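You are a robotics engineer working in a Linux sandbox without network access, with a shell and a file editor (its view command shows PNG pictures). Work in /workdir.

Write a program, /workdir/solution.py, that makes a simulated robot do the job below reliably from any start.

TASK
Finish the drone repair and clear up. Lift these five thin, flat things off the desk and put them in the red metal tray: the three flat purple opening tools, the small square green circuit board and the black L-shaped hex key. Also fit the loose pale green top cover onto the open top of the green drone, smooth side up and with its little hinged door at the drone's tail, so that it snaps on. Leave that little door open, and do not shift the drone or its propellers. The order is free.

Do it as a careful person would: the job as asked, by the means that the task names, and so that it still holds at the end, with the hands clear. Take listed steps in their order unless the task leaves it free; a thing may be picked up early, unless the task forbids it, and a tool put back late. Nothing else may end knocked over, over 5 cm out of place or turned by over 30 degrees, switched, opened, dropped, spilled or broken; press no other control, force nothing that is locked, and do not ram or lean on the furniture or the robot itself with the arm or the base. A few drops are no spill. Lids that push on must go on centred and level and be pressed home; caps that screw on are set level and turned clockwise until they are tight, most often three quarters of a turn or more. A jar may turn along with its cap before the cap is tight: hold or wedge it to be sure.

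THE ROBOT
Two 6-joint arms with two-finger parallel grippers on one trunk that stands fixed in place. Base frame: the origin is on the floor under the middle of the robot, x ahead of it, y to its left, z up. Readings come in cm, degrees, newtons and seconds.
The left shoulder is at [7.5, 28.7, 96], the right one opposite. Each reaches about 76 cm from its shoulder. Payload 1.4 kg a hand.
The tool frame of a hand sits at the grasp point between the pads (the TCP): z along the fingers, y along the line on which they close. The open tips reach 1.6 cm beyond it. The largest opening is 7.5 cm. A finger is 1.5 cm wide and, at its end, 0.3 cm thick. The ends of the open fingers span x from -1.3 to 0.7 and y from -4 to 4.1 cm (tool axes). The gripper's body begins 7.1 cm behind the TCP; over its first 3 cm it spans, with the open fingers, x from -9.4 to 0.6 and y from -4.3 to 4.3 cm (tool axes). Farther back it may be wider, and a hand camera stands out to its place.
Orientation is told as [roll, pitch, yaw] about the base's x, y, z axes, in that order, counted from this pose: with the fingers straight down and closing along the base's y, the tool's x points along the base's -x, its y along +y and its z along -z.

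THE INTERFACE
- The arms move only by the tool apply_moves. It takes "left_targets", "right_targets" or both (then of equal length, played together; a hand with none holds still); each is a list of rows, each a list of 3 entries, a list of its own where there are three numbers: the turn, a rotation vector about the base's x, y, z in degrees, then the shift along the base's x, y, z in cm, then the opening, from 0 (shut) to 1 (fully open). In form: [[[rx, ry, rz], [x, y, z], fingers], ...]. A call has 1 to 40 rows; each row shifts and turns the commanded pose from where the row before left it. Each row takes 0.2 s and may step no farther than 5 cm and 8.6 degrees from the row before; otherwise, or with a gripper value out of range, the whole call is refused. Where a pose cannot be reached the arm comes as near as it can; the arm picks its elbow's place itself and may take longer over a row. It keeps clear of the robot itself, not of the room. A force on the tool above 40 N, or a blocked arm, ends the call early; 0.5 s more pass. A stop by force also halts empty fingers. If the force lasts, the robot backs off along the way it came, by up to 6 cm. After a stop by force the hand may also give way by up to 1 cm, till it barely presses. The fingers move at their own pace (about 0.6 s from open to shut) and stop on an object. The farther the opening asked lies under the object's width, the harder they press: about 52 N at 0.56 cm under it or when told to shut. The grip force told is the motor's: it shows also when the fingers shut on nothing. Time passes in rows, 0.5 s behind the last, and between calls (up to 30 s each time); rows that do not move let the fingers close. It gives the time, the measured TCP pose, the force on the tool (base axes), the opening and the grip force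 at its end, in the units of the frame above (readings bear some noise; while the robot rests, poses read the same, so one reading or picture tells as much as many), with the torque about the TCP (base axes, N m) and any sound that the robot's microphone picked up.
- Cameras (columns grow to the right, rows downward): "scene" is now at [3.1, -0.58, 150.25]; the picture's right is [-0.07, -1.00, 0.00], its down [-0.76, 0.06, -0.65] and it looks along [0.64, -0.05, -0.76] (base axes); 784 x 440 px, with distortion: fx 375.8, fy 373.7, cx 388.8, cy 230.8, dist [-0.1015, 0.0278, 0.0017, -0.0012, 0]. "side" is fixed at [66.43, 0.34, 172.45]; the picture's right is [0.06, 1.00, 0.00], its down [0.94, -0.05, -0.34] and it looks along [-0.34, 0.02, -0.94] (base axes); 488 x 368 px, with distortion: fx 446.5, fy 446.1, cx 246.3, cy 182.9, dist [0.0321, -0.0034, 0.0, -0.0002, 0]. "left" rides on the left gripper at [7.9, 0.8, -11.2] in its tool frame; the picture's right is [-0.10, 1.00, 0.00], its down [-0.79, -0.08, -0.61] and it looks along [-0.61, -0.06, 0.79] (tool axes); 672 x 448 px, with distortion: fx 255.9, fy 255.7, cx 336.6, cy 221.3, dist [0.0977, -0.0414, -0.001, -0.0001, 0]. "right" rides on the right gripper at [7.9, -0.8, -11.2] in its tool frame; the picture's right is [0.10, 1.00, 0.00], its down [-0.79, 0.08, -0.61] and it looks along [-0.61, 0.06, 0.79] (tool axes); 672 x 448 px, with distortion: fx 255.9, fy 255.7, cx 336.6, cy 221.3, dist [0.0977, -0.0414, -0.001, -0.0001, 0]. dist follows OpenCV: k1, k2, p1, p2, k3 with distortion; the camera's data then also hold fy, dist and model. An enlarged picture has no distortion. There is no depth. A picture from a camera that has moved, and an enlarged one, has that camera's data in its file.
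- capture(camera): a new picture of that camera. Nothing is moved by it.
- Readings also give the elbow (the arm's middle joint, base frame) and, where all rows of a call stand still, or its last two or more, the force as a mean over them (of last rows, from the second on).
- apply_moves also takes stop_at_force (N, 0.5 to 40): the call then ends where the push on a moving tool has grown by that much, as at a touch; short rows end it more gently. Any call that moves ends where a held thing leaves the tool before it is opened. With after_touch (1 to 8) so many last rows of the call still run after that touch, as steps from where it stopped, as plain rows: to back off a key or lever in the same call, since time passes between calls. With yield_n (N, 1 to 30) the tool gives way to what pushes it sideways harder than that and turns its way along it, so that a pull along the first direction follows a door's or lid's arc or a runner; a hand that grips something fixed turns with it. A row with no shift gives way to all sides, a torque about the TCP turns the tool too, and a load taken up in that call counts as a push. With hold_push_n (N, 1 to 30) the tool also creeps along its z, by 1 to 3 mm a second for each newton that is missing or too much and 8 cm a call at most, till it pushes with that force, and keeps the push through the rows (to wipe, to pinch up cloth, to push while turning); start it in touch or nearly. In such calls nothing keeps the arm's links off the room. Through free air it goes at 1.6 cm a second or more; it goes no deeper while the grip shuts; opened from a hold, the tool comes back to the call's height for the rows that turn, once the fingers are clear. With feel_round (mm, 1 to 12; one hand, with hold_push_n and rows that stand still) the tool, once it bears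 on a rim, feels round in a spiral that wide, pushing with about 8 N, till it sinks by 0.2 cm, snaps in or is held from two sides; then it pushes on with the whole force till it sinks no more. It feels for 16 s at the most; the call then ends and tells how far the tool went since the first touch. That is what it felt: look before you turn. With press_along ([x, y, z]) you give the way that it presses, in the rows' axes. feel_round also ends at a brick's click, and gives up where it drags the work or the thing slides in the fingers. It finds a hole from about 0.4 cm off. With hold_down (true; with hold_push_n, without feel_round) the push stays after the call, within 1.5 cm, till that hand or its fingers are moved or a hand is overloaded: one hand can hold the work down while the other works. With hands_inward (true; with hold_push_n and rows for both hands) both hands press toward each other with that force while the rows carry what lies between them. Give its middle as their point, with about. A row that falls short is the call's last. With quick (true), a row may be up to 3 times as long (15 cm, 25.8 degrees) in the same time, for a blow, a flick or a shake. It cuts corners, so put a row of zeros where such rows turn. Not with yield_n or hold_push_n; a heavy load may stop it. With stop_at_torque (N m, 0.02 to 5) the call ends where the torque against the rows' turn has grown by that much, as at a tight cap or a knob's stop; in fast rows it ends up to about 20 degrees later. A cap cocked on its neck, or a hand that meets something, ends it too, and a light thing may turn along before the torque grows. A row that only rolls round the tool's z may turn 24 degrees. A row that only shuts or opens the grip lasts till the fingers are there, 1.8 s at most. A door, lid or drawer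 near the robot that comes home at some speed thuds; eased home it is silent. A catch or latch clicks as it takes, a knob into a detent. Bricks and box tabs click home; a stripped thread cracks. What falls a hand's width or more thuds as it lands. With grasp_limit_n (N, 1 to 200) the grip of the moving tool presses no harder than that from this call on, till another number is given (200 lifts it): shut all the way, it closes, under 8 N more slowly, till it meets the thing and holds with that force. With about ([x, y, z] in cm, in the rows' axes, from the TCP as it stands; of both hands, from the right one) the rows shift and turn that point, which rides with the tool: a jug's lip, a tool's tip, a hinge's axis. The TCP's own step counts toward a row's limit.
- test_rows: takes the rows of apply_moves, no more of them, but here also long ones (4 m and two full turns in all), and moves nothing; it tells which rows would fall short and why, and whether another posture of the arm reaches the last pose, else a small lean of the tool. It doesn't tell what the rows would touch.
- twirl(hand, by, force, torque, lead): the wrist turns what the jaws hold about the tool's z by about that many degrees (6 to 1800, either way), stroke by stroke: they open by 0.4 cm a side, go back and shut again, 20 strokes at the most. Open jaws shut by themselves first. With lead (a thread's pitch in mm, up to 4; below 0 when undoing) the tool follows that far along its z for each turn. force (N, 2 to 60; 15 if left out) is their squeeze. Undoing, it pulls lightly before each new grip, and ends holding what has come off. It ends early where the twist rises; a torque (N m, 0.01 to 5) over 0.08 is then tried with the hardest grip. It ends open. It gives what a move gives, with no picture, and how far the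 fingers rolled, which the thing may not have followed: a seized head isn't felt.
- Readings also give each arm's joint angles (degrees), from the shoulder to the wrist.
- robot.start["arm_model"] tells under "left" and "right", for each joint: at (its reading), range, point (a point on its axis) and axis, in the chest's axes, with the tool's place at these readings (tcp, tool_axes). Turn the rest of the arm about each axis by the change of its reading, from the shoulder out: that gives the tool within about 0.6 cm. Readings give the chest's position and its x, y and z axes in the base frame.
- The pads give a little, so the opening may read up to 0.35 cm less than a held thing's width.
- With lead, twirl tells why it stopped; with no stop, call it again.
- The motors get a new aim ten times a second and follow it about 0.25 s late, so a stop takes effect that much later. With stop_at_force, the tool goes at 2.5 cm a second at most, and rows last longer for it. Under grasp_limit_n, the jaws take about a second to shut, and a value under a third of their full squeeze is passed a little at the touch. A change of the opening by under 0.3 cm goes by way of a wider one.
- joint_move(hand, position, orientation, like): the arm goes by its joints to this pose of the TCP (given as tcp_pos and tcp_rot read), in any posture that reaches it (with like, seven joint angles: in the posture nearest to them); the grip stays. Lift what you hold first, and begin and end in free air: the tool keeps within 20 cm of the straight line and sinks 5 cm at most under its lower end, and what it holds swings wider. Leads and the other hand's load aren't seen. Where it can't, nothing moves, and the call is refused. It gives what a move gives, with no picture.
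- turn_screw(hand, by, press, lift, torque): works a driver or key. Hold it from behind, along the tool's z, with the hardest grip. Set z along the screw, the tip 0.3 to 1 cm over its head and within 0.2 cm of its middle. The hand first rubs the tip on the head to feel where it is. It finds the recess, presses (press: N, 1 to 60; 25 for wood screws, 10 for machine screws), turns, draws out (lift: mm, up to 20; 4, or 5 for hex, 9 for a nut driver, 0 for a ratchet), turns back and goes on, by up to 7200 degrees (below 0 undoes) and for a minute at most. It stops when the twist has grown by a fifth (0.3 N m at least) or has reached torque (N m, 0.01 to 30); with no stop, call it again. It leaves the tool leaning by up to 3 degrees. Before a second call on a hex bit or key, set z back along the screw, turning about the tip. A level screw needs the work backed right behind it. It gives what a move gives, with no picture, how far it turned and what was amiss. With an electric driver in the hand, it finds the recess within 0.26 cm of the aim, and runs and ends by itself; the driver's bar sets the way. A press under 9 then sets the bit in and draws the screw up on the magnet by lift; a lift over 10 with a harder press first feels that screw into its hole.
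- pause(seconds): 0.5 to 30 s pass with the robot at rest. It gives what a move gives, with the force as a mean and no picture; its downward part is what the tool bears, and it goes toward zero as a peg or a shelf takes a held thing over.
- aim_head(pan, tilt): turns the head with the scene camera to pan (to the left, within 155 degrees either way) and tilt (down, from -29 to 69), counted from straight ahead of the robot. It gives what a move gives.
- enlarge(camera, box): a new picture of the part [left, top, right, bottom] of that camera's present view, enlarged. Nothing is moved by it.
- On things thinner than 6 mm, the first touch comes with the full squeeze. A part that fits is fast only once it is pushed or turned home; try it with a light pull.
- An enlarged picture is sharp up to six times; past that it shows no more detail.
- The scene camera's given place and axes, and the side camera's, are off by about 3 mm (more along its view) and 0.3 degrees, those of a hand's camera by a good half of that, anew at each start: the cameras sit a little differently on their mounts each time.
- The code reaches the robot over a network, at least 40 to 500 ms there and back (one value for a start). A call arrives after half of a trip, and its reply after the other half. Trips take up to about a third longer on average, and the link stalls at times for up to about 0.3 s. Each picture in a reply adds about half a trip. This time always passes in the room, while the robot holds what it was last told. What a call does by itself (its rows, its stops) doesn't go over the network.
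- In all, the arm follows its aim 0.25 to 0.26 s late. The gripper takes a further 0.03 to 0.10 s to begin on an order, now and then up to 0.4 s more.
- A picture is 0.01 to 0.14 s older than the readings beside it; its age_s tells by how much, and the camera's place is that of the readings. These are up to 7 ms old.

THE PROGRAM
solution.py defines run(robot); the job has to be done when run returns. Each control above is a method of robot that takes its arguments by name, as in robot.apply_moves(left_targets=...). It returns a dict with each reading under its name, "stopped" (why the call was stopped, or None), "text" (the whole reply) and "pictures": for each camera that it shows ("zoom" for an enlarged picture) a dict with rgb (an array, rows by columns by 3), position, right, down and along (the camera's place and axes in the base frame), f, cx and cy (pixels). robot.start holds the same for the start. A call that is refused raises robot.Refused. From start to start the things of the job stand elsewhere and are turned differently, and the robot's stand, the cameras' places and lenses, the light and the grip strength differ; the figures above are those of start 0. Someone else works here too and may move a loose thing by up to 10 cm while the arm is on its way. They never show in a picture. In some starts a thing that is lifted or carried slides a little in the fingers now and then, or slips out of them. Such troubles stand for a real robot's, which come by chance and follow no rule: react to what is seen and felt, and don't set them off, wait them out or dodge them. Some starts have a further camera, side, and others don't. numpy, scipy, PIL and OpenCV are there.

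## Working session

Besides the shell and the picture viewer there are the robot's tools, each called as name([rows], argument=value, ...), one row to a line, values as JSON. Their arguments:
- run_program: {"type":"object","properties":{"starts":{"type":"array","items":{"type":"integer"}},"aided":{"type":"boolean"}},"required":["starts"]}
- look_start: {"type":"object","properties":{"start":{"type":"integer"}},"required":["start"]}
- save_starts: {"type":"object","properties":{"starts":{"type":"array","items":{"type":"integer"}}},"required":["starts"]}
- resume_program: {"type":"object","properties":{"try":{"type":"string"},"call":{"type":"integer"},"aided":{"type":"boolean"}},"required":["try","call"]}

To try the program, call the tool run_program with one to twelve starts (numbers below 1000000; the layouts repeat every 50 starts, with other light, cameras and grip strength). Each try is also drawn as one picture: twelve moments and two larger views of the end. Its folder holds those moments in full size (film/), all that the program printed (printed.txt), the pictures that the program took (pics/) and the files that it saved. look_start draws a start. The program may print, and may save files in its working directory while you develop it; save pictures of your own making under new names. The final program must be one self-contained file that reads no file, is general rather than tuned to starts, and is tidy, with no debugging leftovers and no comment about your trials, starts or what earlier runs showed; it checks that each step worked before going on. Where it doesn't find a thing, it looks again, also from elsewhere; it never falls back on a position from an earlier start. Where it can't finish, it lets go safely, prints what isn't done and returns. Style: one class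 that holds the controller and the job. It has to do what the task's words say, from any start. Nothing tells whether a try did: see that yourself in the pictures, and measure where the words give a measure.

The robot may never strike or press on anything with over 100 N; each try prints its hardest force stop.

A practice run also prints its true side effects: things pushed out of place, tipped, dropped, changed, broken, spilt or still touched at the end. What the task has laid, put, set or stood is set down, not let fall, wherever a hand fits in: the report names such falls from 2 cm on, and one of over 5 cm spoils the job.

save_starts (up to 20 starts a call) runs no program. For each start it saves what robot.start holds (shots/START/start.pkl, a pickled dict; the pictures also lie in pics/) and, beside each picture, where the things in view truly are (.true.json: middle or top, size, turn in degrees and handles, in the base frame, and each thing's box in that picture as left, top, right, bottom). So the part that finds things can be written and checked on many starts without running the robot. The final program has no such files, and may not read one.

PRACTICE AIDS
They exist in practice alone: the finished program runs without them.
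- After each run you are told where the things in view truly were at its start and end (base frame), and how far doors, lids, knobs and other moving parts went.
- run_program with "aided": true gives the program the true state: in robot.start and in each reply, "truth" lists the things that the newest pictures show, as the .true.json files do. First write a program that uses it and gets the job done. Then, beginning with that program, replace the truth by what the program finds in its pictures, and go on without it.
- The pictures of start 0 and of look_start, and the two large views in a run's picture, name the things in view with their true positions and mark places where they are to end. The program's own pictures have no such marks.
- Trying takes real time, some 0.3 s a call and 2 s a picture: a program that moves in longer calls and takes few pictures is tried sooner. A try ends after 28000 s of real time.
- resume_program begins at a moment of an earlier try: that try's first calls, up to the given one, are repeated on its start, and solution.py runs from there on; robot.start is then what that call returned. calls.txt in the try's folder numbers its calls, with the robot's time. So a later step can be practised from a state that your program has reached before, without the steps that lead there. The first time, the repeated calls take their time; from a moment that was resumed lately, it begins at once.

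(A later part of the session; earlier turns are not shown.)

```bash
cd /workdir && cat src/g_job.py
```

```text
# ---------------------------------------------------------------- the job

PLAY = np.array([0.23, 0.8, 0.45, 0.27, 0.26, 0.33])       # how far friction lets each joint trail
PARK = {"left": pose((20, 47, 100), DOWN), "right": pose((20, -47, 100), DOWN)}
OTHER = {"left": "right", "right": "left"}
SEAT = pose((0.86, -0.03, 3.33), euler("xyz", (-1.2, -2.4, -0.2)))     # of the cover on the drone
PRESS = 1.3                                                # how far the fingertips aim below what they rest on
TRIES = 6


class DroneRepair:
    """Drives the two arms and does the job. A step that fails raises RuntimeError and is tried anew."""

    def __init__(self, robot):
        self.robot = robot
        self.state = robot.start
        self.models = {hand: make_arm(robot.start, hand) for hand in PARK}     # as the readings have them
        self.arms = dict(self.models)                          # as the cameras have them
        self.sightings = {hand: [] for hand in PARK}
        self.error = {hand: np.zeros(6) for hand in PARK}      # what the arms above leave unexplained
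        self.lag = {hand: np.zeros(6) for hand in PARK}        # commanded less read joint angles
        self.gain = {}                                         # of the hands' cameras
        self.opening = {hand: FULL_OPENING for hand in PARK}
        self.held = None                                       # hand, name, width, and hold: its pose in the tool frame
        self.chart = self.edge = self.clutter = self.drone = self.tray = None
        self.loose = {}                                        # poses of the things still to move
        self.homes = {}                                        # where each last lay on the desk
        self.holds = {name: [] for name in THINGS}             # how the hands have taken hold of each so far
        self.stowed = {}                                       # poses in the tray's frame
        self.snapped = False                                   # the cover was heard to snap on
        self.seated = False                                    # and was seen in its place
        self.failures = dict.fromkeys(THINGS, 0)

    def note(self, *a):
        pass

    # ------------------------------------------------------------ moving

    def ask(self, control, **arguments):
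        reply = getattr(self.robot, control)(**arguments)
        for sound in re.findall("snap|pop", str(reply.get("heard"))):
            self.snapped = sound == "snap"
        return reply

    def reading(self, hand):
        return pose(self.state[hand + "_tcp_pos"], euler("xyz", self.state[hand + "_tcp_rot"]) @ DOWN)

    def joints(self, hand):
        model = self.models[hand]
        return solve(model, self.reading(hand), np.array(self.state[hand + "_joint angles"])[model.used], -30)[0][0]

    def tool(self, hand):
        return nudged(forward(self.arms[hand], self.joints(hand))[0][0], self.error[hand])

    def width(self, hand):
        return self.state[hand + "_grip_width"]

    def send(self, hand, poses, **options):
        """Shift the commanded pose by the steps between some poses."""
        rows = []
        for before, after in zip(poses, poses[1:]):
            step = difference(after, before)
            count = max(1, int(np.ceil(max(np.linalg.norm(step[:3]) / 4.9, np.linalg.norm(step[3:]) / 8.4))))
            rows += [[(step[3:] / count).tolist(), (step[:3] / count).tolist(), self.opening[hand] / FULL_OPENING]] * count
        for first in range(0, len(rows), 40):
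            self.state = self.ask("apply_moves", **{hand + "_targets": rows[first:first + 40]}, **options)
            if self.state["stopped"]:
                self.lag[hand] = np.zeros(6)
                if "left the tool" in self.state["stopped"]:
                    self.held = None
                raise RuntimeError(f"the {hand} arm {self.state['stopped']}")

    def follow(self, hand, path, touch=False):
        """Run through rows of joint angles, leading each joint by as much as it trails."""
        start, lag = self.joints(hand), self.lag[hand]
        commands, reached = [start + lag], start
        for joints in path:
            moving = np.abs(joints - reached) > 0.06
            lag = np.where(moving, np.sign(joints - reached) * PLAY, lag)
            reached = np.where(moving, joints, reached)
            commands.append(reached + lag)
        self.send(hand, forward(self.models[hand], np.array(commands))[0])
        end = self.joints(hand)
        trailing = commands[-1] - end
        free = np.where(np.abs(end - start) > 3 * PLAY, lag, trailing.clip(-1.3 * PLAY, 1.3 * PLAY))
        self.lag[hand] = trailing if touch else free

    def route_to(self, hand, goal, pace):
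        return route(self.arms[hand], self.joints(hand), nudged(goal, -self.error[hand]), pace)

    def line(self, hand, goal, pace=2.5, touch=False):
        self.follow(hand, self.route_to(hand, goal, pace), touch)
        if np.linalg.norm(difference(goal, self.tool(hand))[:3]) > 3:
            raise RuntimeError(f"the {hand} hand has fallen short")

    def settle(self, hand, goal, tolerance=0.1):
        for _ in range(3):
            self.line(hand, goal, 1.0)
            if distance(goal, self.tool(hand)) < tolerance:
                break

    def lower(self, hand, goal, height):
        """Line up over a pose, then sink to a height above it."""
        above = raised(goal, max(self.tool(hand)[2, 3] - goal[2, 3], height))
        if np.linalg.norm(difference(above, self.tool(hand))) > 0.3:
            self.line(hand, above)
        self.settle(hand, raised(goal, height), 0.15)

    def shove(self, hand, shift):
        """Shift the command itself, for a hand that bears on something and does not follow freely."""
        command = pose(shift) @ forward(self.models[hand], self.joints(hand) + self.lag[hand])[0][0]
        self.send(hand, [pose(share * shift) for share in np.linspace(0, 1, 3 + int(1.5 * np.linalg.norm(shift)))])
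        self.lag[hand] = solve(self.models[hand], command, self.joints(hand), -30)[0][0] - self.joints(hand)

    def drag(self, hand, shift):
        """Move along the desk, keeping up the push on it. Gives how far the hand went."""
        start, done = self.tool(hand)[:3, 3], np.zeros(3)
        for _ in range(3):
            if (shift - done) @ shift > 0.4 * np.linalg.norm(shift):
                self.shove(hand, shift - done)
                done = (self.tool(hand)[:3, 3] - start) * (1, 1, 0)
        return done

    def rise(self, hand, height):
        self.line(hand, raised(self.tool(hand), height), 1.5)

    def travel(self, hand, goal, opening=None):
        """Move to a pose, or as far above it as it takes to pass over all that is on the way."""
        self.get_bearings(hand)
        self.park(OTHER[hand])
        opening = opening or self.opening[hand]
        points = gripper_points(self.width(hand), max(self.width(hand), opening))
        if self.held:
            points = np.r_[points, apply(self.held.hold, THINGS[self.held.name].body)]
        ceiling = np.max([*ceilings(self.relief(), [1.1]), *ceilings(drone_relief(self.drone), [2.2])], 0).clip(DESK + 1.5)
        tools = np.array([nudged(tool, self.error[hand]) for tool in forward(self.arms[hand], self.route_to(hand, goal, 1.0))[0]])
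        level = (tools[:, 2, 3] + lifts_needed([ceiling], tools, points)).max()
        for _ in range(2):
            if level > self.tool(hand)[2, 3] + 0.3:
                self.rise(hand, level - self.tool(hand)[2, 3])
        if level > self.tool(hand)[2, 3] + 0.9:
            raise RuntimeError(f"the {hand} hand does not get high enough")
        self.opening[hand] = opening
        self.line(hand, raised(goal, max(0, level - goal[2, 3])), 2.5 if self.held else 3.5)

    def get_bearings(self, hand):
        """Before a hand first comes near anything, it learns from high up where it truly is."""
        if not self.sightings[hand]:
            self.park(OTHER[hand])
            self.line(hand, over(self.arms[hand], np.array([self.edge + 14, PARK[hand][1, 3] / 2, DESK + 11])), 3.5)
            self.look(hand)

    def park(self, hand):
        if distance(PARK[hand], self.tool(hand)) > 8:
            if self.tool(hand)[2, 3] < DESK + 9:
                self.rise(hand, DESK + 9.5 - self.tool(hand)[2, 3])
            self.opening[hand] = FULL_OPENING
            self.line(hand, PARK[hand], 4)

    def grip(self, hand, opening, **options):
        self.opening[hand] = float(np.clip(opening, 0, FULL_OPENING))
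        self.send(hand, [np.eye(4)] * 2, **options)

    # ------------------------------------------------------------ looking

    def picture(self, camera):
        return make_view(self.ask("capture", camera=camera)["pictures"][camera])

    def survey(self):
        """Map the desk with the head camera."""
        for hand in PARK:
            self.park(hand)
        self.state = self.ask("aim_head", pan=0, tilt=58)
        whole, tiles = self.picture("scene"), []
        for span, middle in product(((25, 48), (46, 72)), (-41, -14, 14, 41)):
            pixels = project(whole, [(x, middle + side, DESK) for x in span for side in (-15, 15)])
            pixels = pixels.clip(0, whole.rgb.shape[1::-1])
            box = [int(value) for value in (*pixels.min(0), *pixels.max(0))]
            tiles.append(make_view(self.ask("enlarge", camera="scene", box=box)["pictures"]["zoom"]))
        self.chart = make_chart(tiles)
        self.edge, self.clutter = study_desk(self.chart)
        depths = MAP_CORNER[0] - MAP_CELL * np.arange(MAP_SHAPE[0]) - self.edge
        self.chart.hidden[(depths < -3) | (depths > 31)] = 1   # off the desk, or out of reach

    def look(self, hand):
        """Take a picture with a hand, and learn from it where the hand truly is."""
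        for stride in (32, 20):
            view = self.picture(hand)
            mount = inverse(self.reading(hand)) @ view.pose
            view.pose = self.tool(hand) @ mount
            found = locate(view, self.chart, stride)
            if found:
                view.pose, self.gain[hand] = found
                tool, joints = view.pose @ inverse(mount), self.joints(hand)
                self.sightings[hand].append((joints, tool))
                self.arms[hand] = calibrated(self.models[hand], self.sightings[hand])
                self.error[hand] = difference(tool, forward(self.arms[hand], joints)[0][0])
                break
            self.note('UNLOCATED', stride)
            self.state = self.ask("pause", seconds=1)
        if not self.sightings[hand]:
            raise RuntimeError(f"the {hand} camera does not recognise the desk")
        view.rgb *= self.gain[hand]
        return hiding(view, gripper_solids(self.tool(hand), self.width(hand)))

    def without_others(self, view, name):
        """The view with the other flat things blanked out, so that none is taken for this one."""
        places = {**self.loose, **{other: self.tray @ place for other, place in self.stowed.items()}}
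        return hiding(view, [apply(raised(place, height), THINGS[other].body * 1.05)
                             for other, place in places.items() if other not in (name, "cover") for height in (0, 0.4)])

    def spot(self, hand, name):
        """Find a loose thing afresh with the hand that hovers over it. Gives how far off it was."""
        view, expected = outside_tray(self.without_others(self.look(hand), name), self.tray), self.loose[name]
        if np.mean(sample(np.float32(view.hidden), project(view, apply(expected, THINGS[name].body))) == 0) < 0.35:
            self.note('spot hidden', name)
            return 0                                           # hidden from here; the last sighting stands
        place, score = fit_thing(name, view, expected)
        if score < 0.7:
            other = find_thing(name, view, expected[:3, 3], 17, expected[2, 3] - DESK)
            place, score = other if other[1] > max(score + 0.1, 0.7) else (place, score)
        self.note('spot', name, score, place)
        if score < 0.55:
            raise RuntimeError(f"the {name} is no longer where it was")
        self.loose[name] = place
        return np.linalg.norm(apply(place, THINGS[name].body) - apply(expected, THINGS[name].body), axis=1).max()

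    def check_hold(self):
        """Look at the thing in the hand, and note how it lies in the fingers."""
        held = self.held
        view, tool = self.look(held.hand), self.tool(held.hand)
        if self.width(held.hand) < max(0.12, held.width - 0.7):
            raise RuntimeError(f"the {held.name} has slipped")
        alone = view if held.name == "cover" else self.without_others(view, held.name)
        place, score = fit_thing(held.name, alone, tool @ held.hold)
        if score < 0.5:
            slips = [pose((along, 0, 0), euler("y", droop)) for along in (-0.8, 0, 0.8) for droop in (-10, 0, 10)]
            fits = [fit_thing(held.name, alone, tool @ slip @ held.hold) for slip in slips]
            place, score = better((place, score), *[fit for fit in fits if fit[1] > score + 0.2])
        self.note('hold', held.name, score, inverse(tool @ held.hold) @ place)
        if score > (0.4 if held.name == "cover" else 0.6):
            held.hold = inverse(tool) @ place
        elif held.name == "cover":
            raise RuntimeError("the cover is not seen in the fingers")
        return view

    def missing(self):
        return [name for name in THINGS if name not in self.stowed and not (name == "cover" and self.seated)]

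    def find_on_desk(self, name, view, centres, radius):
        """The best match for a thing outside the tray; the cover may also lie on the drone."""
        view = self.without_others(outside_tray(view, self.tray), name)
        if name == "cover":
            place, score = find_cover(view, self.drone[:3, 3], 14, SEAT[2, 3]) if self.holds[name] else (None, 0)
            fit = place, 1.3 * score                           # its edge shows less against the drone
        else:
            view, fit = hiding(view, [apply(self.drone, slab((-6, 7), (-3, 3), (1, 3.5), 2))]), (None, 0)
        for centre in centres:
            if fit[1] < 0.8:
                fit = better(fit, find_thing(name, view, centre, radius))
        return fit

    def take_stock(self):
        """Find the tray, the drone and whatever is still to be moved."""
        self.survey()
        self.tray = self.find_large("tray", find_tray, "right", 0)
        if self.holds["cover"]:                                # by now it may hide the drone's rim
            self.drone = better((self.drone, 0.55), find_drone(self.chart, (47, 15), 32))[0]
        else:
            self.drone = self.find_large("drone", find_drone, "left", 15)
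        self.loose = {}
        areas = {name: [(49, 22), (49, -24)][::1 if name == "cover" else -1] for name in self.missing()}
        fits = {name: self.find_on_desk(name, self.chart, areas[name], 33) for name in areas}
        for name in sorted(fits, key=lambda name: -fits[name][1]):
< truncated lines 277-365 >
...id down to better purpose."""
        options, arm = self.pinches(hand, name, place), self.arms[hand]
        if not options or not on_desk(place):
            return options[0] if options else None
        if tightness(ceilings(self.relief(name)), [place], THINGS[name].body)[0] > MARGIN_COSTS[2]:
            return None
        levels = ceilings(self.relief(name, body=False))
        points = gripper_points(options[0].width, options[0].width + RELEASE)

        def cheapest(goals):
            choices = [(option, goal @ inverse(option.hold), option.cost + cost) for goal, cost in goals for option in options]
            ends = np.array([end for _, end, _ in choices])
            costs = strain(arm, ends) + 2 * tightness(levels, ends, points) + [cost for _, _, cost in choices]
            option, end, _ = choices[costs.argmin()]
            return changed(option, end=end, total=costs.min()) if costs.min() < np.inf else None

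        seats = [(self.drone @ SEAT @ pose((0, 0, 0.045 * abs(roll)), euler("x", roll)), (roll / 1.4) ** 2)
                 for roll in (0, 2.5, -2.5, 5, -5)]           # a slight lean lengthens the reach
        plan = cheapest(seats)
        for turned in (place @ flat_pose(0, 0, turn, 0) for turn in turns):
            if not plan and self.plan_for_drone(hand, name, turned, ()):
                plan = cheapest([(turned, 0)])
        return plan

    def plan_slide(self, hand, name, planner):
        """The slide after which the thing is most easily pinched; failing that, one that brings it some way out."""
        place, ranked = self.loose[name], []
        for slide in slide_options(name, place, self.arms[hand], self.relief(name), self.edge, self.holds[name]):
            pinch = min([option.cost for option in self.pinches(hand, name, pose(slide.shift) @ place)], default=np.inf)
            ranked.append((slide.cost + 0.15 * np.linalg.norm(slide.shift) - slide.gain + min(pinch, 10), pinch < np.inf, slide))
        ranked.sort(key=lambda entry: entry[0])
        freeing = (slide for _, free, slide in ranked if free and planner(hand, name, pose(slide.shift) @ place))
        return next(chain(freeing, (slide for _, _, slide in ranked if slide.gain > 1)), None)

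    def plan(self, name):
        """How to pinch a thing or, where it is hemmed in, how to slide it; with the nearer hand if that can."""
        place, planner = self.loose[name], self.plan_for_drone if name == "cover" else self.plan_for_tray
        for hand in ("left", "right") if name == "cover" or place[1, 3] > 20 else ("right", "left"):
            self.get_bearings(hand)
            plan = planner(hand, name, place) or on_desk(place) and self.plan_slide(hand, name, planner)
            if plan:
                self.note('plan', name, hand, plan)
                return changed(plan, hand=hand, place=place)
        raise RuntimeError(f"there is no way to get at the {name}")

    def aim(self, name, plan):
        """The plan's tool pose, moved in the desk's plane to where the thing is now seen."""
        moved = self.loose[name] @ inverse(plan.place)
        goal = apply(moved, plan.tool[:3, 3] - (0, 0, TIP))
        return pose((*goal[:2], plan.tool[2, 3]), euler("z", yaw_of(moved)) @ plan.tool[:3, :3])

    def fetch(self, name):
        """Pick a thing up, first drawing it into the open if need be. Gives the plan that was used."""
        for _ in range(8):
            plan = self.plan(name)
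            hand = plan.hand
            self.travel(hand, raised(plan.tool, HOVER), FULL_OPENING)
            if self.spot(hand, name) > 0.8:
                continue
            self.grip(hand, plan.opening)
            self.lower(hand, self.aim(name, plan), 2.0)
            if self.spot(hand, name) > 0.8:
                self.rise(hand, HOVER - 2.0)
                continue
            goal = self.aim(name, plan)
            self.holds[name].append(plan.hold)
            self.settle(hand, raised(goal, 1.0))
            self.line(hand, raised(goal, -PRESS if on_desk(self.loose[name]) else 0.1), 0.5, touch=True)
            if plan.shift is None:
                self.pinch(name, plan)
                return plan
            self.grip(hand, plan.closing)
            self.loose[name] = pose(self.drag(hand, plan.shift)) @ self.loose[name]
            self.grip(hand, plan.opening)
            self.withdraw(hand, HOVER)
            self.spot(hand, name)
        raise RuntimeError(f"the {name} could not be brought within the fingers")

    def pinch(self, name, plan):
        hand = plan.hand
        self.note('touch', name, self.tool(hand))
        self.grip(hand, 0, grasp_limit_n=25)
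        self.note('shut', name, self.width(hand), self.tool(hand))
        if not max(0.12, plan.width - 0.7) < self.width(hand) < plan.width + 0.6:
            self.grip(hand, plan.opening)
            raise RuntimeError(f"the fingers missed the {name}")
        hold = plan.hold.copy()                                # the fingers centre and align what they close on
        hold[[0, 2], 3] = (inverse(self.tool(hand)) @ self.aim(name, plan) @ hold)[[0, 2], 3]
        place = self.loose.pop(name)
        if on_desk(place):
            self.homes[name] = place
        self.held = SimpleNamespace(hand=hand, name=name, width=plan.width, hold=hold)
        self.check_hold()
        if not on_desk(place):
            self.lift_off_drone()
        elif place[0, 3] < self.edge + 4:                        # away from the desk's edge before it goes up
            self.travel(hand, pose((3, 0, 1.8)) @ self.tool(hand))
        self.rise(hand, max(0.5, plan.tool[2, 3] + HOVER - self.tool(hand)[2, 3]))
        self.check_hold()

    def release(self):
        hand, self.held = self.held.hand, None
        self.grip(hand, self.width(hand) + RELEASE)
        self.withdraw(hand, HOVER)

    def withdraw(self, hand, height):
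        """Rise, and open the fingers where they have room."""
        self.rise(hand, height)
        self.travel(hand, self.tool(hand), FULL_OPENING)

    def put_back(self):
        """Lay the thing in the hand where it last lay on the desk."""
        hand, name = self.held.hand, self.held.name
        if self.width(hand) > 0.12 and name in self.homes and not (name == "cover" and self.snapped):
            goal = self.homes[name] @ inverse(self.held.hold)
            self.travel(hand, raised(goal, 2))
            self.look(hand)
            self.lower(hand, goal, 0.2)
            self.loose[name] = self.homes[name]
        self.release()

    # ------------------------------------------------------------ the tray

    def stow(self, name):
        plan = self.fetch(name)
        hand = plan.hand
        self.travel(hand, raised(plan.end, 2.5))
        self.check_tray()
        berths = berths_in(self.tray, self.arms[hand], heading_of(plan.end, 90) - 90 + np.array([-8, 0, 8]), 0.6)
        cost, goal = best_berth(name, self.held.hold, plan.width, berths, self.tray, ceilings(self.relief()), self.pile())
        self.note('berth', cost, goal)
        if cost == np.inf:
            raise RuntimeError(f"the {name} does not fit into the tray as it is held")
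        self.lower(hand, goal, 2.0)
        self.check_tray()
        self.lower(hand, goal, 0.2)
        place = self.tool(hand) @ self.held.hold
        self.release()
        if not self.seen_in_tray(name, self.look(hand), place):
            raise RuntimeError(f"the {name} is not seen in the tray")

    def check_tray(self):
        tray, score = fit_tray(self.check_hold(), self.tray)
        self.note('tray', score, inverse(self.tray) @ tray)
        if score < 0.4:
            raise RuntimeError("the tray is no longer where it was")
        self.tray = tray

    # ------------------------------------------------------------ the cover

    def fit_cover(self):
        if not on_desk(self.loose["cover"]):
            if self.press_cover("left"):
                return
            self.fetch("cover")
            self.put_back()
        self.inspect_drone("left")
        plan = self.fetch("cover")
        if on_desk(plan.end @ plan.hold):                      # it lay the wrong way for the drone
            self.homes["cover"] = plan.end @ plan.hold
            self.put_back()
            plan = self.fetch("cover")
        hand, seat = plan.hand, plan.end @ plan.hold
        if on_desk(seat):
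            raise RuntimeError("the cover cannot be brought to the drone as it is held")
        self.travel(hand, raised(seat @ inverse(self.held.hold), 3))
        self.check_drone()
        self.lower(hand, seat @ inverse(self.held.hold), 1.6)
        self.check_drone()
        self.creep(hand, seat @ inverse(self.held.hold))
        if self.tool(hand)[2, 2] < -0.95:                      # slanting fingers would shove the drone along
            self.push_home(hand, 0.8)
        self.release()
        if not self.press_cover(hand):
            raise RuntimeError("the cover has not snapped on")

    def look_past_cover(self):
        view = self.check_hold()
        return hiding(view, [apply(self.tool(self.held.hand) @ self.held.hold, THINGS["cover"].body)])

    def check_drone(self):
        shown = arms_shown(self.look_past_cover(), self.drone)
        self.note('arms', shown)
        if shown < 0.4:
            raise RuntimeError("the drone is no longer where it was")

    def lift_off_drone(self):
        """Raise the cover a little, and let go again if the fingers have caught the drone too."""
        hand = self.held.hand
        start = self.tool(hand)
        self.rise(hand, 1.2)
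        view = self.look_past_cover()
        self.note('lifted', arms_shown(view, raised(self.drone, 1.2)), arms_shown(view, self.drone))
        if arms_shown(view, raised(self.drone, 1.2)) > arms_shown(view, self.drone):
            self.creep(hand, start)
            self.release()
            raise RuntimeError("the drone came up with its cover")

    def creep(self, hand, goal):
        """Sink to a pose in small steps, steering all the while; a joint that had to turn back would stick."""
        self.line(hand, raised(goal, 1.0), 0.5)
        for _ in range(12):
            *aside, below = (goal - self.tool(hand))[:3, 3]
            centred = np.linalg.norm(aside) < 0.15
            if self.snapped or below > (-0.15 if centred else 0.1):
                break
            self.shove(hand, np.r_[np.clip(0.6 * np.array(aside), -0.2, 0.2), -0.2 if centred or below < -0.6 else -0.05])

    def inspect_drone(self, hand):
        self.travel(hand, over(self.arms[hand], self.drone[:3, 3] + (0, 0, 9)), FULL_OPENING)
        drone, score = fit_drone([self.look(hand)], self.drone, NEARLY_LEVEL)
        self.note('drone', score, drone)
        if score < 0.5:
            raise RuntimeError("the drone is no longer where it was")
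        self.drone = drone

    def push_home(self, hand, depth, shift=None):
        """Push down little by little until the cover snaps, by so much at the most; and rub it along, if told to."""
        start = self.tool(hand)[:3, 3]
        for _ in range(round(depth / 0.2)):
            rest = np.zeros(3) if shift is None else (start + shift - self.tool(hand)[:3, 3]) * (1, 1, 0)
            if not self.snapped:
                self.shove(hand, np.clip(0.7 * rest, -0.25, 0.25) - (0, 0, 0.2))
                self.note('down', self.snapped, (self.tool(hand)[:3, 3] - start) @ self.drone[:3, :3])

    def press_cover(self, hand):
        """Whether the cover is fast in its seat; if it only lies there, it is first pressed home from above."""
        seat, middle = self.drone @ SEAT, (-0.3, 0, 1.2)
        self.travel(hand, over(self.arms[hand], apply(raised(seat, HOVER - 1), middle)))
        for _ in range(3):
            place = self.cover_on_drone(hand)
            shift = (apply(seat, middle) - apply(place, middle)) * (1, 1, 0)
            if self.snapped or np.linalg.norm(shift) > 1.5:
                break
            self.grip(hand, 1.5)
            self.lower(hand, over(self.arms[hand], apply(seat, middle) - shift), 0.5)
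            self.push_home(hand, 0.8)
            self.push_home(hand, 1.6, shift)
            self.withdraw(hand, HOVER - 1)
        self.seated = self.snapped and distance(seat, self.cover_on_drone(hand)) < 1.2
        return self.seated

    def cover_on_drone(self, hand):
        """Where the cover is seen to lie on the drone."""
        view, seat = self.look(hand), self.drone @ SEAT
        place, score = better(*[fit_cover([view], seat @ pose(shift), NEARLY_LEVEL)
                                for shift in ((0, 0, 0), (0.5, 0, 0), (-0.5, 0, 0), (0, 0.5, 0), (0, -0.5, 0))])
        self.note('seated', score, self.snapped, inverse(seat) @ place)
        if score < 0.35:
            raise RuntimeError("the cover is not seen on the drone")
        return place

    # ------------------------------------------------------------ the whole job

    def next_thing(self):
        """Things that lie in the open come first, so that they make room for the others."""
        def difficulty(name):
            if name not in self.loose:
                return self.failures[name] // 2, 3
            return self.failures[name] // 2, 2 if name == "cover" else int(not self.pinches("right", name, self.loose[name]))

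        return min((name for name in self.missing() if self.failures[name] < TRIES), key=difficulty, default=None)

    def work(self):
        """Deal with one thing after another."""
        while name := self.next_thing():
            self.failures[name] += 1
            if name not in self.loose:
                self.failures[name] += 2
                self.search(name)
            if name == "cover":
                self.fit_cover()
            elif name in self.loose:
                self.stow(name)
            self.loose.pop(name, None)

    def clear_hands(self):
        """Let go safely of whatever is held, and take both hands out of the way."""
        for _ in range(3):
            try:
                if self.held:
                    self.put_back()
                for hand in PARK:
                    self.park(hand)
                return
            except (RuntimeError, self.robot.Refused) as setback:
                print("Setback:", setback)

    def run(self):
        for _ in range(3 * TRIES):
            try:
                self.take_stock()
                self.work()
                break
            except (RuntimeError, self.robot.Refused) as setback:
                print("Setback:", setback)
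                self.note('SETBACK', setback)
            finally:
                self.clear_hands()
        for name in self.missing():
            print(f"Not done: the {name} is not", "on the drone." if name == "cover" else "in the tray.")
        if not self.missing():
            print("Done: the five things are in the tray and the cover is on the drone.")


def run(robot):
    DroneRepair(robot).run()
```

```bash
cd /workdir && sed -n 236,330p src/g_job.py
```

```text
        alone = view if held.name == "cover" else self.without_others(view, held.name)
        place, score = fit_thing(held.name, alone, tool @ held.hold)
        if score < 0.5:
            slips = [pose((along, 0, 0), euler("y", droop)) for along in (-0.8, 0, 0.8) for droop in (-10, 0, 10)]
            fits = [fit_thing(held.name, alone, tool @ slip @ held.hold) for slip in slips]
            place, score = better((place, score), *[fit for fit in fits if fit[1] > score + 0.2])
        self.note('hold', held.name, score, inverse(tool @ held.hold) @ place)
        if score > (0.4 if held.name == "cover" else 0.6):
            held.hold = inverse(tool) @ place
        elif held.name == "cover":
            raise RuntimeError("the cover is not seen in the fingers")
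        return view

    def missing(self):
        return [name for name in THINGS if name not in self.stowed and not (name == "cover" and self.seated)]

    def find_on_desk(self, name, view, centres, radius):
        """The best match for a thing outside the tray; the cover may also lie on the drone."""
        view = self.without_others(outside_tray(view, self.tray), name)
        if name == "cover":
            place, score = find_cover(view, self.drone[:3, 3], 14, SEAT[2, 3]) if self.holds[name] else (None, 0)
            fit = place, 1.3 * score                           # its edge shows less against the drone
        else:
            view, fit = hiding(view, [apply(self.drone, slab((-6, 7), (-3, 3), (1, 3.5), 2))]), (None, 0)
        for centre in centres:
            if fit[1] < 0.8:
                fit = better(fit, find_thing(name, view, centre, radius))
        return fit

    def take_stock(self):
        """Find the tray, the drone and whatever is still to be moved."""
        self.survey()
        self.tray = self.find_large("tray", find_tray, "right", 0)
        if self.holds["cover"]:                                # by now it may hide the drone's rim
            self.drone = better((self.drone, 0.55), find_drone(self.chart, (47, 15), 32))[0]
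        else:
            self.drone = self.find_large("drone", find_drone, "left", 15)
        self.loose = {}
        areas = {name: [(49, 22), (49, -24)][::1 if name == "cover" else -1] for name in self.missing()}
        fits = {name: self.find_on_desk(name, self.chart, areas[name], 33) for name in areas}
        for name in sorted(fits, key=lambda name: -fits[name][1]):
            place, score = fits[name]
            if score > 0.65 and any(distance(flat_pose(*place[:2, 3], 0), flat_pose(*other[:2, 3], 0)) < 4
                                    for other in self.loose.values()):
                place, score = self.find_on_desk(name, self.chart, areas[name], 33)
            self.note('stock', name, score, place)
            if score > (0.55 if name == "cover" else 0.65):
                self.loose[name] = place

    def find_large(self, name, finder, hand, middle):
        """Find the tray or the drone on the map or, failing that, with a hand high above the desk."""
        place, score = finder(self.chart, (47, middle), 32)
        for point in (place[:3, 3], (42, middle, DESK), (52, middle, DESK)):
            if score < 0.55:
                self.line(hand, over(self.arms[hand], np.add(point, (0, 0, 14))), 3.5)
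                place, score = finder(self.look(hand), point, 20)
        self.note('stock', name, score, place)
        if score < 0.55:
            raise RuntimeError(f"the {name} is not in sight")
        self.park(hand)
        return place

    def search(self, name):
        """Look with the hands for a thing that the head does not see: in the tray, then along the desk."""
        points = [self.tray[:3, 3]] + [np.array([47, y, DESK]) for y in (-20, 20, -38, 38)]
        for point, turn in product(points, (0, -70, 70)):
            hand = "right" if point[1] < 10 else "left"
            goal = nudged(over(self.arms[hand], point + (0, 0, 7)), np.r_[np.zeros(5), turn])
            if not solve(self.arms[hand], goal)[1][0]:
                continue
            self.travel(hand, goal, FULL_OPENING)
            view = self.look(hand)
            place, score = self.find_on_desk(name, view, [point], 18)
            self.note('search', name, score, place)
            if score > 0.6:
                self.loose[name] = place
                return
            if name != "cover" and self.seen_in_tray(name, view):
                return
        raise RuntimeError(f"the {name} is nowhere to be seen")

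    def seen_in_tray(self, name, view, expected=None):
        """Whether the view shows a thing in the tray; if so, it counts as stowed."""
        view, level = inside_tray(view, self.tray), TRAY_FLOOR + self.pile().max() / 2
        place, score = (None, 0) if expected is None else fit_thing(name, view, laid_flat(expected, DESK + level))
        if score < 0.5:
            place, score = better((place, score), find_thing(name, view, self.tray[:3, 3], 9, level))
        self.note('in tray', name, score, place if expected is None else inverse(expected) @ place)
        if score > (0.5 if expected is None else 0.35) and in_tray(self.tray, place[:3, 3]):
            self.stowed[name] = inverse(self.tray) @ place
        return name in self.stowed

    def relief(self, without=None, body=True):
        """The heights of all that stands on the desk."""
        things = [relief_of(apply(raised(place, THINGS[name].height), THINGS[name].body * (1, 1, 0.4)), 0.3)
```

```bash
cd /workdir && cat src/f_plan.py
```

```text
# ---------------------------------------------------------------- the gripper and the room it has

FULL_OPENING = 7.5
TIP = 1.6                                                  # from the TCP to the ends of the fingers
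MARGINS = (0.1, 0.25, 0.45, 0.7, 1.1)                      # the grades in which room is measured
MARGIN_COSTS = 0.5 / np.array(MARGINS)
RELIEF_CELL = 0.1
DESK_FACE = 1.0                                            # how much of the desk's front face the map shows
WRIST = np.r_[slab((-9.4, 0.6), (-5.5, 5.5), (-7.1, -7.1), 1.5), slab((6.2, 9.6), (-3, 3), (-9.9, -9.9), 1.5),
              slab((11, 11), (-3, 3), (-11.7, -11.7), 1.5)]


def finger_points(shut, opening, swell=0.0):
    """What the finger on the tool's +y sweeps between two openings."""
    slices = []
    for up in (-swell, 0.4, 0.9, 1.5, 2.1, 2.8, 3.5, 4.3, 5.2, 6.2, 7.4, 8.7):
        outside = opening / 2 + np.interp(up, (0, 2.5, 4.5, 6.8), (0.3, 0.7, 1.5, 2.6))
        slices.append(slab((-0.5 - up - swell, 0.6 + swell), (shut / 2 - swell, outside + swell), (TIP - up, TIP - up),
                           0.45 + up / 8))
    return np.vstack(slices)


def gripper_points(shut, opening):
    finger = finger_points(shut, opening)
    return np.r_[finger, finger * (1, -1, 1), WRIST]


def gripper_solids(tool, opening):
    """Convex parts of the gripper, a little swollen, as its camera sees them."""
    finger = finger_points(opening, opening, 0.2)
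    parts = [finger[finger[:, 2] > -2], finger[finger[:, 2] < -1]]
    parts += [part * (1, -1, 1) for part in parts] + [slab((-9.4, 1.2), (-6, 6), (-13, -6.8), 3)]
    return [apply(tool, part) for part in parts]


def tool_pose(point, heading, tilt=0.0, skew=0.0):
    """The tool with its fingertips at a point: tilted about the pinch, camera side down, and skewed across it."""
    turn = euler("ZYX", (heading, -tilt, skew)) @ DOWN
    return pose(point - turn @ (np.clip(tilt / 30, -0.45, 0.45), 0, TIP), turn)


def cells_of(points):
    """Row and column of points in a relief."""
    cells = np.round((MAP_CORNER - points[..., :2]) / RELIEF_CELL).astype(int)
    return cells[..., 0].clip(0, MAP_SHAPE[0] // 2 - 1), cells[..., 1].clip(0, MAP_SHAPE[1] // 2 - 1)


def disc(radius):
    return cv2.getStructuringElement(cv2.MORPH_ELLIPSE, (2 * round(radius / RELIEF_CELL) + 1,) * 2)


def relief_of(points, radius):
    """A map of heights above the desk, from the points that stand there."""
    relief = np.zeros((MAP_SHAPE[0] // 2, MAP_SHAPE[1] // 2), np.float32)
    cells, reach = cells_of(points), round(radius / RELIEF_CELL)
    np.maximum.at(relief, cells, points[:, 2] - DESK)
    box = tuple(slice(max(0, index.min() - reach), index.max() + reach + 1) for index in cells)
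    relief[box] = cv2.dilate(relief[box], disc(radius))
    return relief


def drone_relief(drone, body=True):
    blades = np.array(DRONE_BLADES)
    middles = blades + np.diff(blades, axis=1) * [[0.1], [-0.25]]
    parts = [(trace(blades, 0.1)[0], 0.4, 0.2), (trace(middles, 0.1)[0], 0.75, 0.2),
             (trace(DRONE_MOTORS, 0.1)[0], 1.0, 0.6), (trace(DRONE_ARMS, 0.1)[0], 0.6, 0.4)]
    if body:
        parts += [(trace(DRONE_RIM, 0.1)[0], 0.5, 0.1), (slab((-5.8, 6.2), (-1.5, 1.5), (4, 4)), 1.2, 1.0)]
    return np.max([relief_of(apply(raised(drone, above), points), radius) for points, radius, above in parts], 0)


def tray_walls(tray):
    x, y = TRAY_HALF
    spans = [((-x, x), (side * y,) * 2) for side in (-1, 1)] + [((side * x,) * 2, (-y, y)) for side in (-1, 1)]
    return [apply(tray, np.r_[slab(xs, ys, (0.3, 0.3), 0.1), slab(xs, ys, (TRAY_HEIGHT,) * 2, 0.1)]) for xs, ys in spans]


def inside_tray(view, tray):
    """The view with all blanked out but the inside of the tray."""
    opening = hiding(changed(view, hidden=None), [apply(tray, slab((-6, 6), (-4.8, 4.8), (TRAY_HEIGHT,) * 2, 2))])
    return changed(view, hidden=view.hidden | (1 - opening.hidden), on_red=True)


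def outside_tray(view, tray):
    return hiding(view, [apply(tray, slab((-6.4, 6.4), (-5.2, 5.2), (0, TRAY_HEIGHT), 4))])


def in_tray(tray, points):
    return (np.abs(apply(inverse(tray), points)[..., :2]) < TRAY_HALF).all(-1)


def study_desk(chart):
    """The x of the desk's front edge, and a relief of the large things that stand at the back."""
    masks = colours(chart.rgb[::2, ::2])
    edge = MAP_CORNER[0] - RELIEF_CELL * np.flatnonzero(masks["wood"][:, 60:-60].mean(1) > 0.4).max() + DESK_FACE
    relief = np.zeros(masks["wood"].shape, np.float32)
    for colour, height in (("blue", 0.6), ("grey", 2.6)):
        solid = cv2.morphologyEx(masks[colour].astype(np.uint8), cv2.MORPH_CLOSE, disc(0.3))
        solid &= cv2.dilate(cv2.erode(solid, disc(3.0)), disc(4.0))
        for outline in cv2.findContours(solid, cv2.RETR_EXTERNAL, cv2.CHAIN_APPROX_SIMPLE)[0]:
            if cv2.contourArea(outline) > 25 / RELIEF_CELL ** 2:
                cv2.fillConvexPoly(relief, cv2.convexHull(outline), height)
    relief[cells_of(np.array([edge + 3, 0]))[0]:] = 0
    return edge, relief


def ceilings(relief, margins=MARGINS):
    """For each margin, the heights that a point must stay above to keep it."""
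    grown = [cv2.dilate(relief, disc(margin)) for margin in margins]
    return [np.where(heights > 0, DESK + heights + margin, -np.inf) for heights, margin in zip(grown, margins)]


def carried(poses, points):
    poses = np.asarray(poses)
    return points @ poses[:, :3, :3].transpose(0, 2, 1) + poses[:, None, :3, 3]


def lifts_needed(levels, poses, points):
    """For each margin and each pose, how far its points must be raised to keep that margin."""
    places = carried(poses, points)
    cells = cells_of(places)
    return np.array([(level[cells] - places[..., 2]).max(1) for level in levels])


def tightness(levels, poses, points):
    """The cost of each pose for the little room that its points have; infinite where they would touch."""
    return np.where(lifts_needed(levels, poses, points) < 0, MARGIN_COSTS[:, None], np.inf).min(0)


# ---------------------------------------------------------------- planning

RELEASE = 0.8                                              # how much the fingers open to let go
HOVER = 4.8                                                # height for looking and for carrying
TILTS = (-15, 0, 10, 20, 30, 40)


def heading_of(place, direction):
    along = place[:3, :3] @ euler("z", direction)[:, 0]
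    return np.degrees(np.arctan2(along[1], along[0]))


def strain(arm, tools):
    """The cost of each pose for how far the arm must stretch; infinite where it cannot reach."""
    joints, reached = solve(arm, tools)
    return np.where(reached, (np.maximum(LEAST_BEND + 22 - joints[:, 2], 0) / 8) ** 2, np.inf)


def over(arm, point):
    """The most upright pose in which an arm easily reaches a point with its fingertips."""
    bearing = np.degrees(np.arctan2(*(point - arm.points[0])[1::-1]))
    tools = np.array([tool_pose(point, bearing, tilt) for tilt in (0, 10, 20, 30, 40)])
    return tools[np.r_[strain(arm, tools)[:-1] < 1, True].argmax()]


def repeats(hold, tried):
    return sum(distance(hold, earlier) < 0.7 for earlier in tried)


def pinch_options(name, place, arm, levels, edge, tried):
    """Ways to pinch a thing where it lies, the best first; holds that were tried before come later."""
    thing, options = THINGS[name], []
    for rank, (x, y, direction, width) in enumerate(thing.pinches):
        point = np.r_[apply(place, (x, y, 0))[:2], max(place[2, 3], DESK)]
        tilts = TILTS[:-1] if name == "cover" else TILTS
        ways = list(product(heading_of(place, direction) + np.array([0, 180]), tilts, {0, thing.skew, -thing.skew}))
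        lead = (thing.height / 4, 0, 0)                    # the fingers widen away from the camera
        tools = np.array([tool_pose(point - euler("z", way[0]) @ lead, *way) for way in ways])
        awkward = strain(arm, tools) + [0.2 * rank + (tilt / 25) ** 2 + 0.8 * bool(skew) for _, tilt, skew in ways]
        for slack in (1.8, 1.1):
            opening = width + slack
            tips = carried(tools, np.array([(0, side * opening / 2, TIP) for side in (-1, 1)]))
            overhang = np.clip(edge + 0.5 - tips[..., 0], 0, 1)
            overhang[tips[..., 2] > tips[:, ::-1, 2] + 0.1] *= 0.3     # the higher finger cannot catch on the edge
            costs = awkward + 0.9 / slack + tightness(levels, tools, gripper_points(width, opening)) + 6 * overhang.sum(1)
            options += [SimpleNamespace(cost=cost + repeats(inverse(tool) @ place, tried), tool=tool,
                                        hold=inverse(tool) @ place, width=width, opening=opening, shift=None)
                        for cost, tool in zip(costs, tools) if cost < 8]
    return sorted(options, key=lambda option: option.cost)


def touch_options(name, place, arm, levels, edge, tried):
    """Ways to set the fingertips on a thing, behind one that would roll, or loosely round the cover's waist."""
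    thing, options = THINGS[name], []
    _, _, direction, width = thing.pinches[0]
    if name == "cover":                                    # pressed from above, it may tip up against the drone
        options = [changed(pinch, cost=pinch.cost - 2, hook=np.zeros(3), closing=width + 0.3,
                           points=gripper_points(width, pinch.opening))
                   for pinch in pinch_options(name, place, arm, levels, edge, [])]
    for (rank, (x, y)), turn in product(enumerate(thing.touches), range(0, 360, 30)):
        heading = heading_of(place, direction) + turn
        hook = euler("z", heading)[:, 0] * (thing.rolls and turn in (90, 270))
        point = apply(place, (x, y, 0)) + (1.1 * hook if hook.any() else (0, 0, thing.height))
        apart = turn in (90, 270) or turn in (0, 180) and width > 2.5      # tips apart keep it from turning
        effort = 0.5 * rank + 3 * (thing.rolls and not hook.any())
        for opening, skews in [(1.5 if width > 2.5 else 2.2, [0])] * apart + [(0.3, (0, 12, -12, 24, -24))]:
            ways = list(product(TILTS, skews))
            tools = np.array([tool_pose(point, heading, *way) for way in ways])
            points = gripper_points(opening, opening)
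            costs = strain(arm, tools) + [effort + (opening < 1) + (tilt / 25) ** 2 + (skew / 18) ** 2 for tilt, skew in ways]
            options += [SimpleNamespace(cost=cost + 2 * repeats(inverse(tool) @ place, tried), tool=tool, hook=hook,
                                        hold=inverse(tool) @ place, opening=opening, closing=opening, points=points)
                        for cost, tool in zip(costs + tightness(levels, tools, points), tools) if cost < 11]
    return sorted(options, key=lambda option: option.cost)


def slide_options(name, place, arm, relief, edge, tried):
    """Ways to draw a thing into the open or nearer to the arm, each with how much that eases its lot."""
    levels, body = ceilings(relief), apply(place, THINGS[name].body)
    gaps = RELIEF_CELL * cv2.distanceTransform(np.uint8(relief == 0), cv2.DIST_L2, 5)
    touches = touch_options(name, place, arm, levels, edge, tried)

    def trouble(shift):
        crowding = [np.mean(np.exp(-gaps[cells_of(body + share * shift)] / 0.6)) for share in np.linspace(0, 1, 7)]
        end = body + shift
        return (30 * max(crowding) + 10 * np.mean(crowding) + max(0, 3.5 - gaps[cells_of(end)].min())
                + 0.5 * max(0, np.linalg.norm((end.mean(0) - arm.points[0])[:2]) - 45)
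                + 2 * max(0, edge + 1.5 - end[:, 0].min()) + 0.1 * np.linalg.norm(shift))

    shifts = [euler("z", angle) @ (length, 0, 0) for angle in range(0, 360, 15) for length in (2.5, 4, 6, 9, 13)]
    for shift in sorted(shifts, key=trouble)[:20]:
        best = SimpleNamespace(cost=12)
        for touch in [touch for touch in touches if touch.hook @ shift <= -0.8 * touch.hook.any() * np.linalg.norm(shift)][:60]:
            if touch.cost < best.cost:
                tools = np.array([pose(share * shift) @ touch.tool for share in np.linspace(0, 1, 7)])
                cost = touch.cost + tightness(levels, tools[1:], touch.points).max()
                if cost < best.cost and (cost := cost + strain(arm, tools[-1])[0]) < best.cost:
                    best = changed(touch, cost=cost, shift=shift, gain=trouble(0 * shift) - trouble(shift))
        if best.cost < 12:
            yield best


def berths_in(tray, arm, headings=range(0, 360, 15), step=1.0):
    """The poses with the fingertips on the tray's floor that the arm reaches, and the strain of each."""
    points = apply(tray, slab((-4.5, 4.5), (-3, 3), (TRAY_FLOOR, TRAY_FLOOR), step))
    upright = np.array([tool_pose(np.zeros(3), heading, tilt) for heading in headings for tilt in TILTS])
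    tools = np.concatenate([pose(point) @ upright for point in points])
    costs = strain(arm, tools)
    return tools[costs < np.inf], costs[costs < np.inf]


def best_berth(name, hold, width, berths, tray, levels, pile):
    """The cost and the tool pose at which to let go of a thing; as low as there is room for."""
    points = np.r_[apply(hold, THINGS[name].body), [(0, 0, TIP)]]
    tools, costs = berths
    lean = np.degrees(np.arccos(np.abs((tools @ hold)[:, 2, 2]).clip(0, 1)))
    fitting = (lean < 24) & in_tray(tray, carried(tools, points)).all(1)
    tools, costs, lean = tools[fitting], costs[fitting], lean[fitting]
    if not len(tools):
        return np.inf, None
    places = carried(tools, points)
    below = pile[cells_of(places)]
    tools[:, 2, 3] += (DESK + TRAY_FLOOR + below - places[..., 2]).max(1)
    falls = lifts_needed(levels, tools, np.r_[points, gripper_points(width, width + RELEASE)]).clip(0)
    costs = (np.where(falls < 2.8, 2 * falls + falls ** 2, np.inf) + MARGIN_COSTS[:, None]
             + costs + (lean / 15) ** 2 + 3 * below.mean(1) + below.max(1))
    margin, best = np.unravel_index(costs.argmin(), costs.shape)
    return costs[margin, best], raised(tools[best], falls[margin, best])
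```

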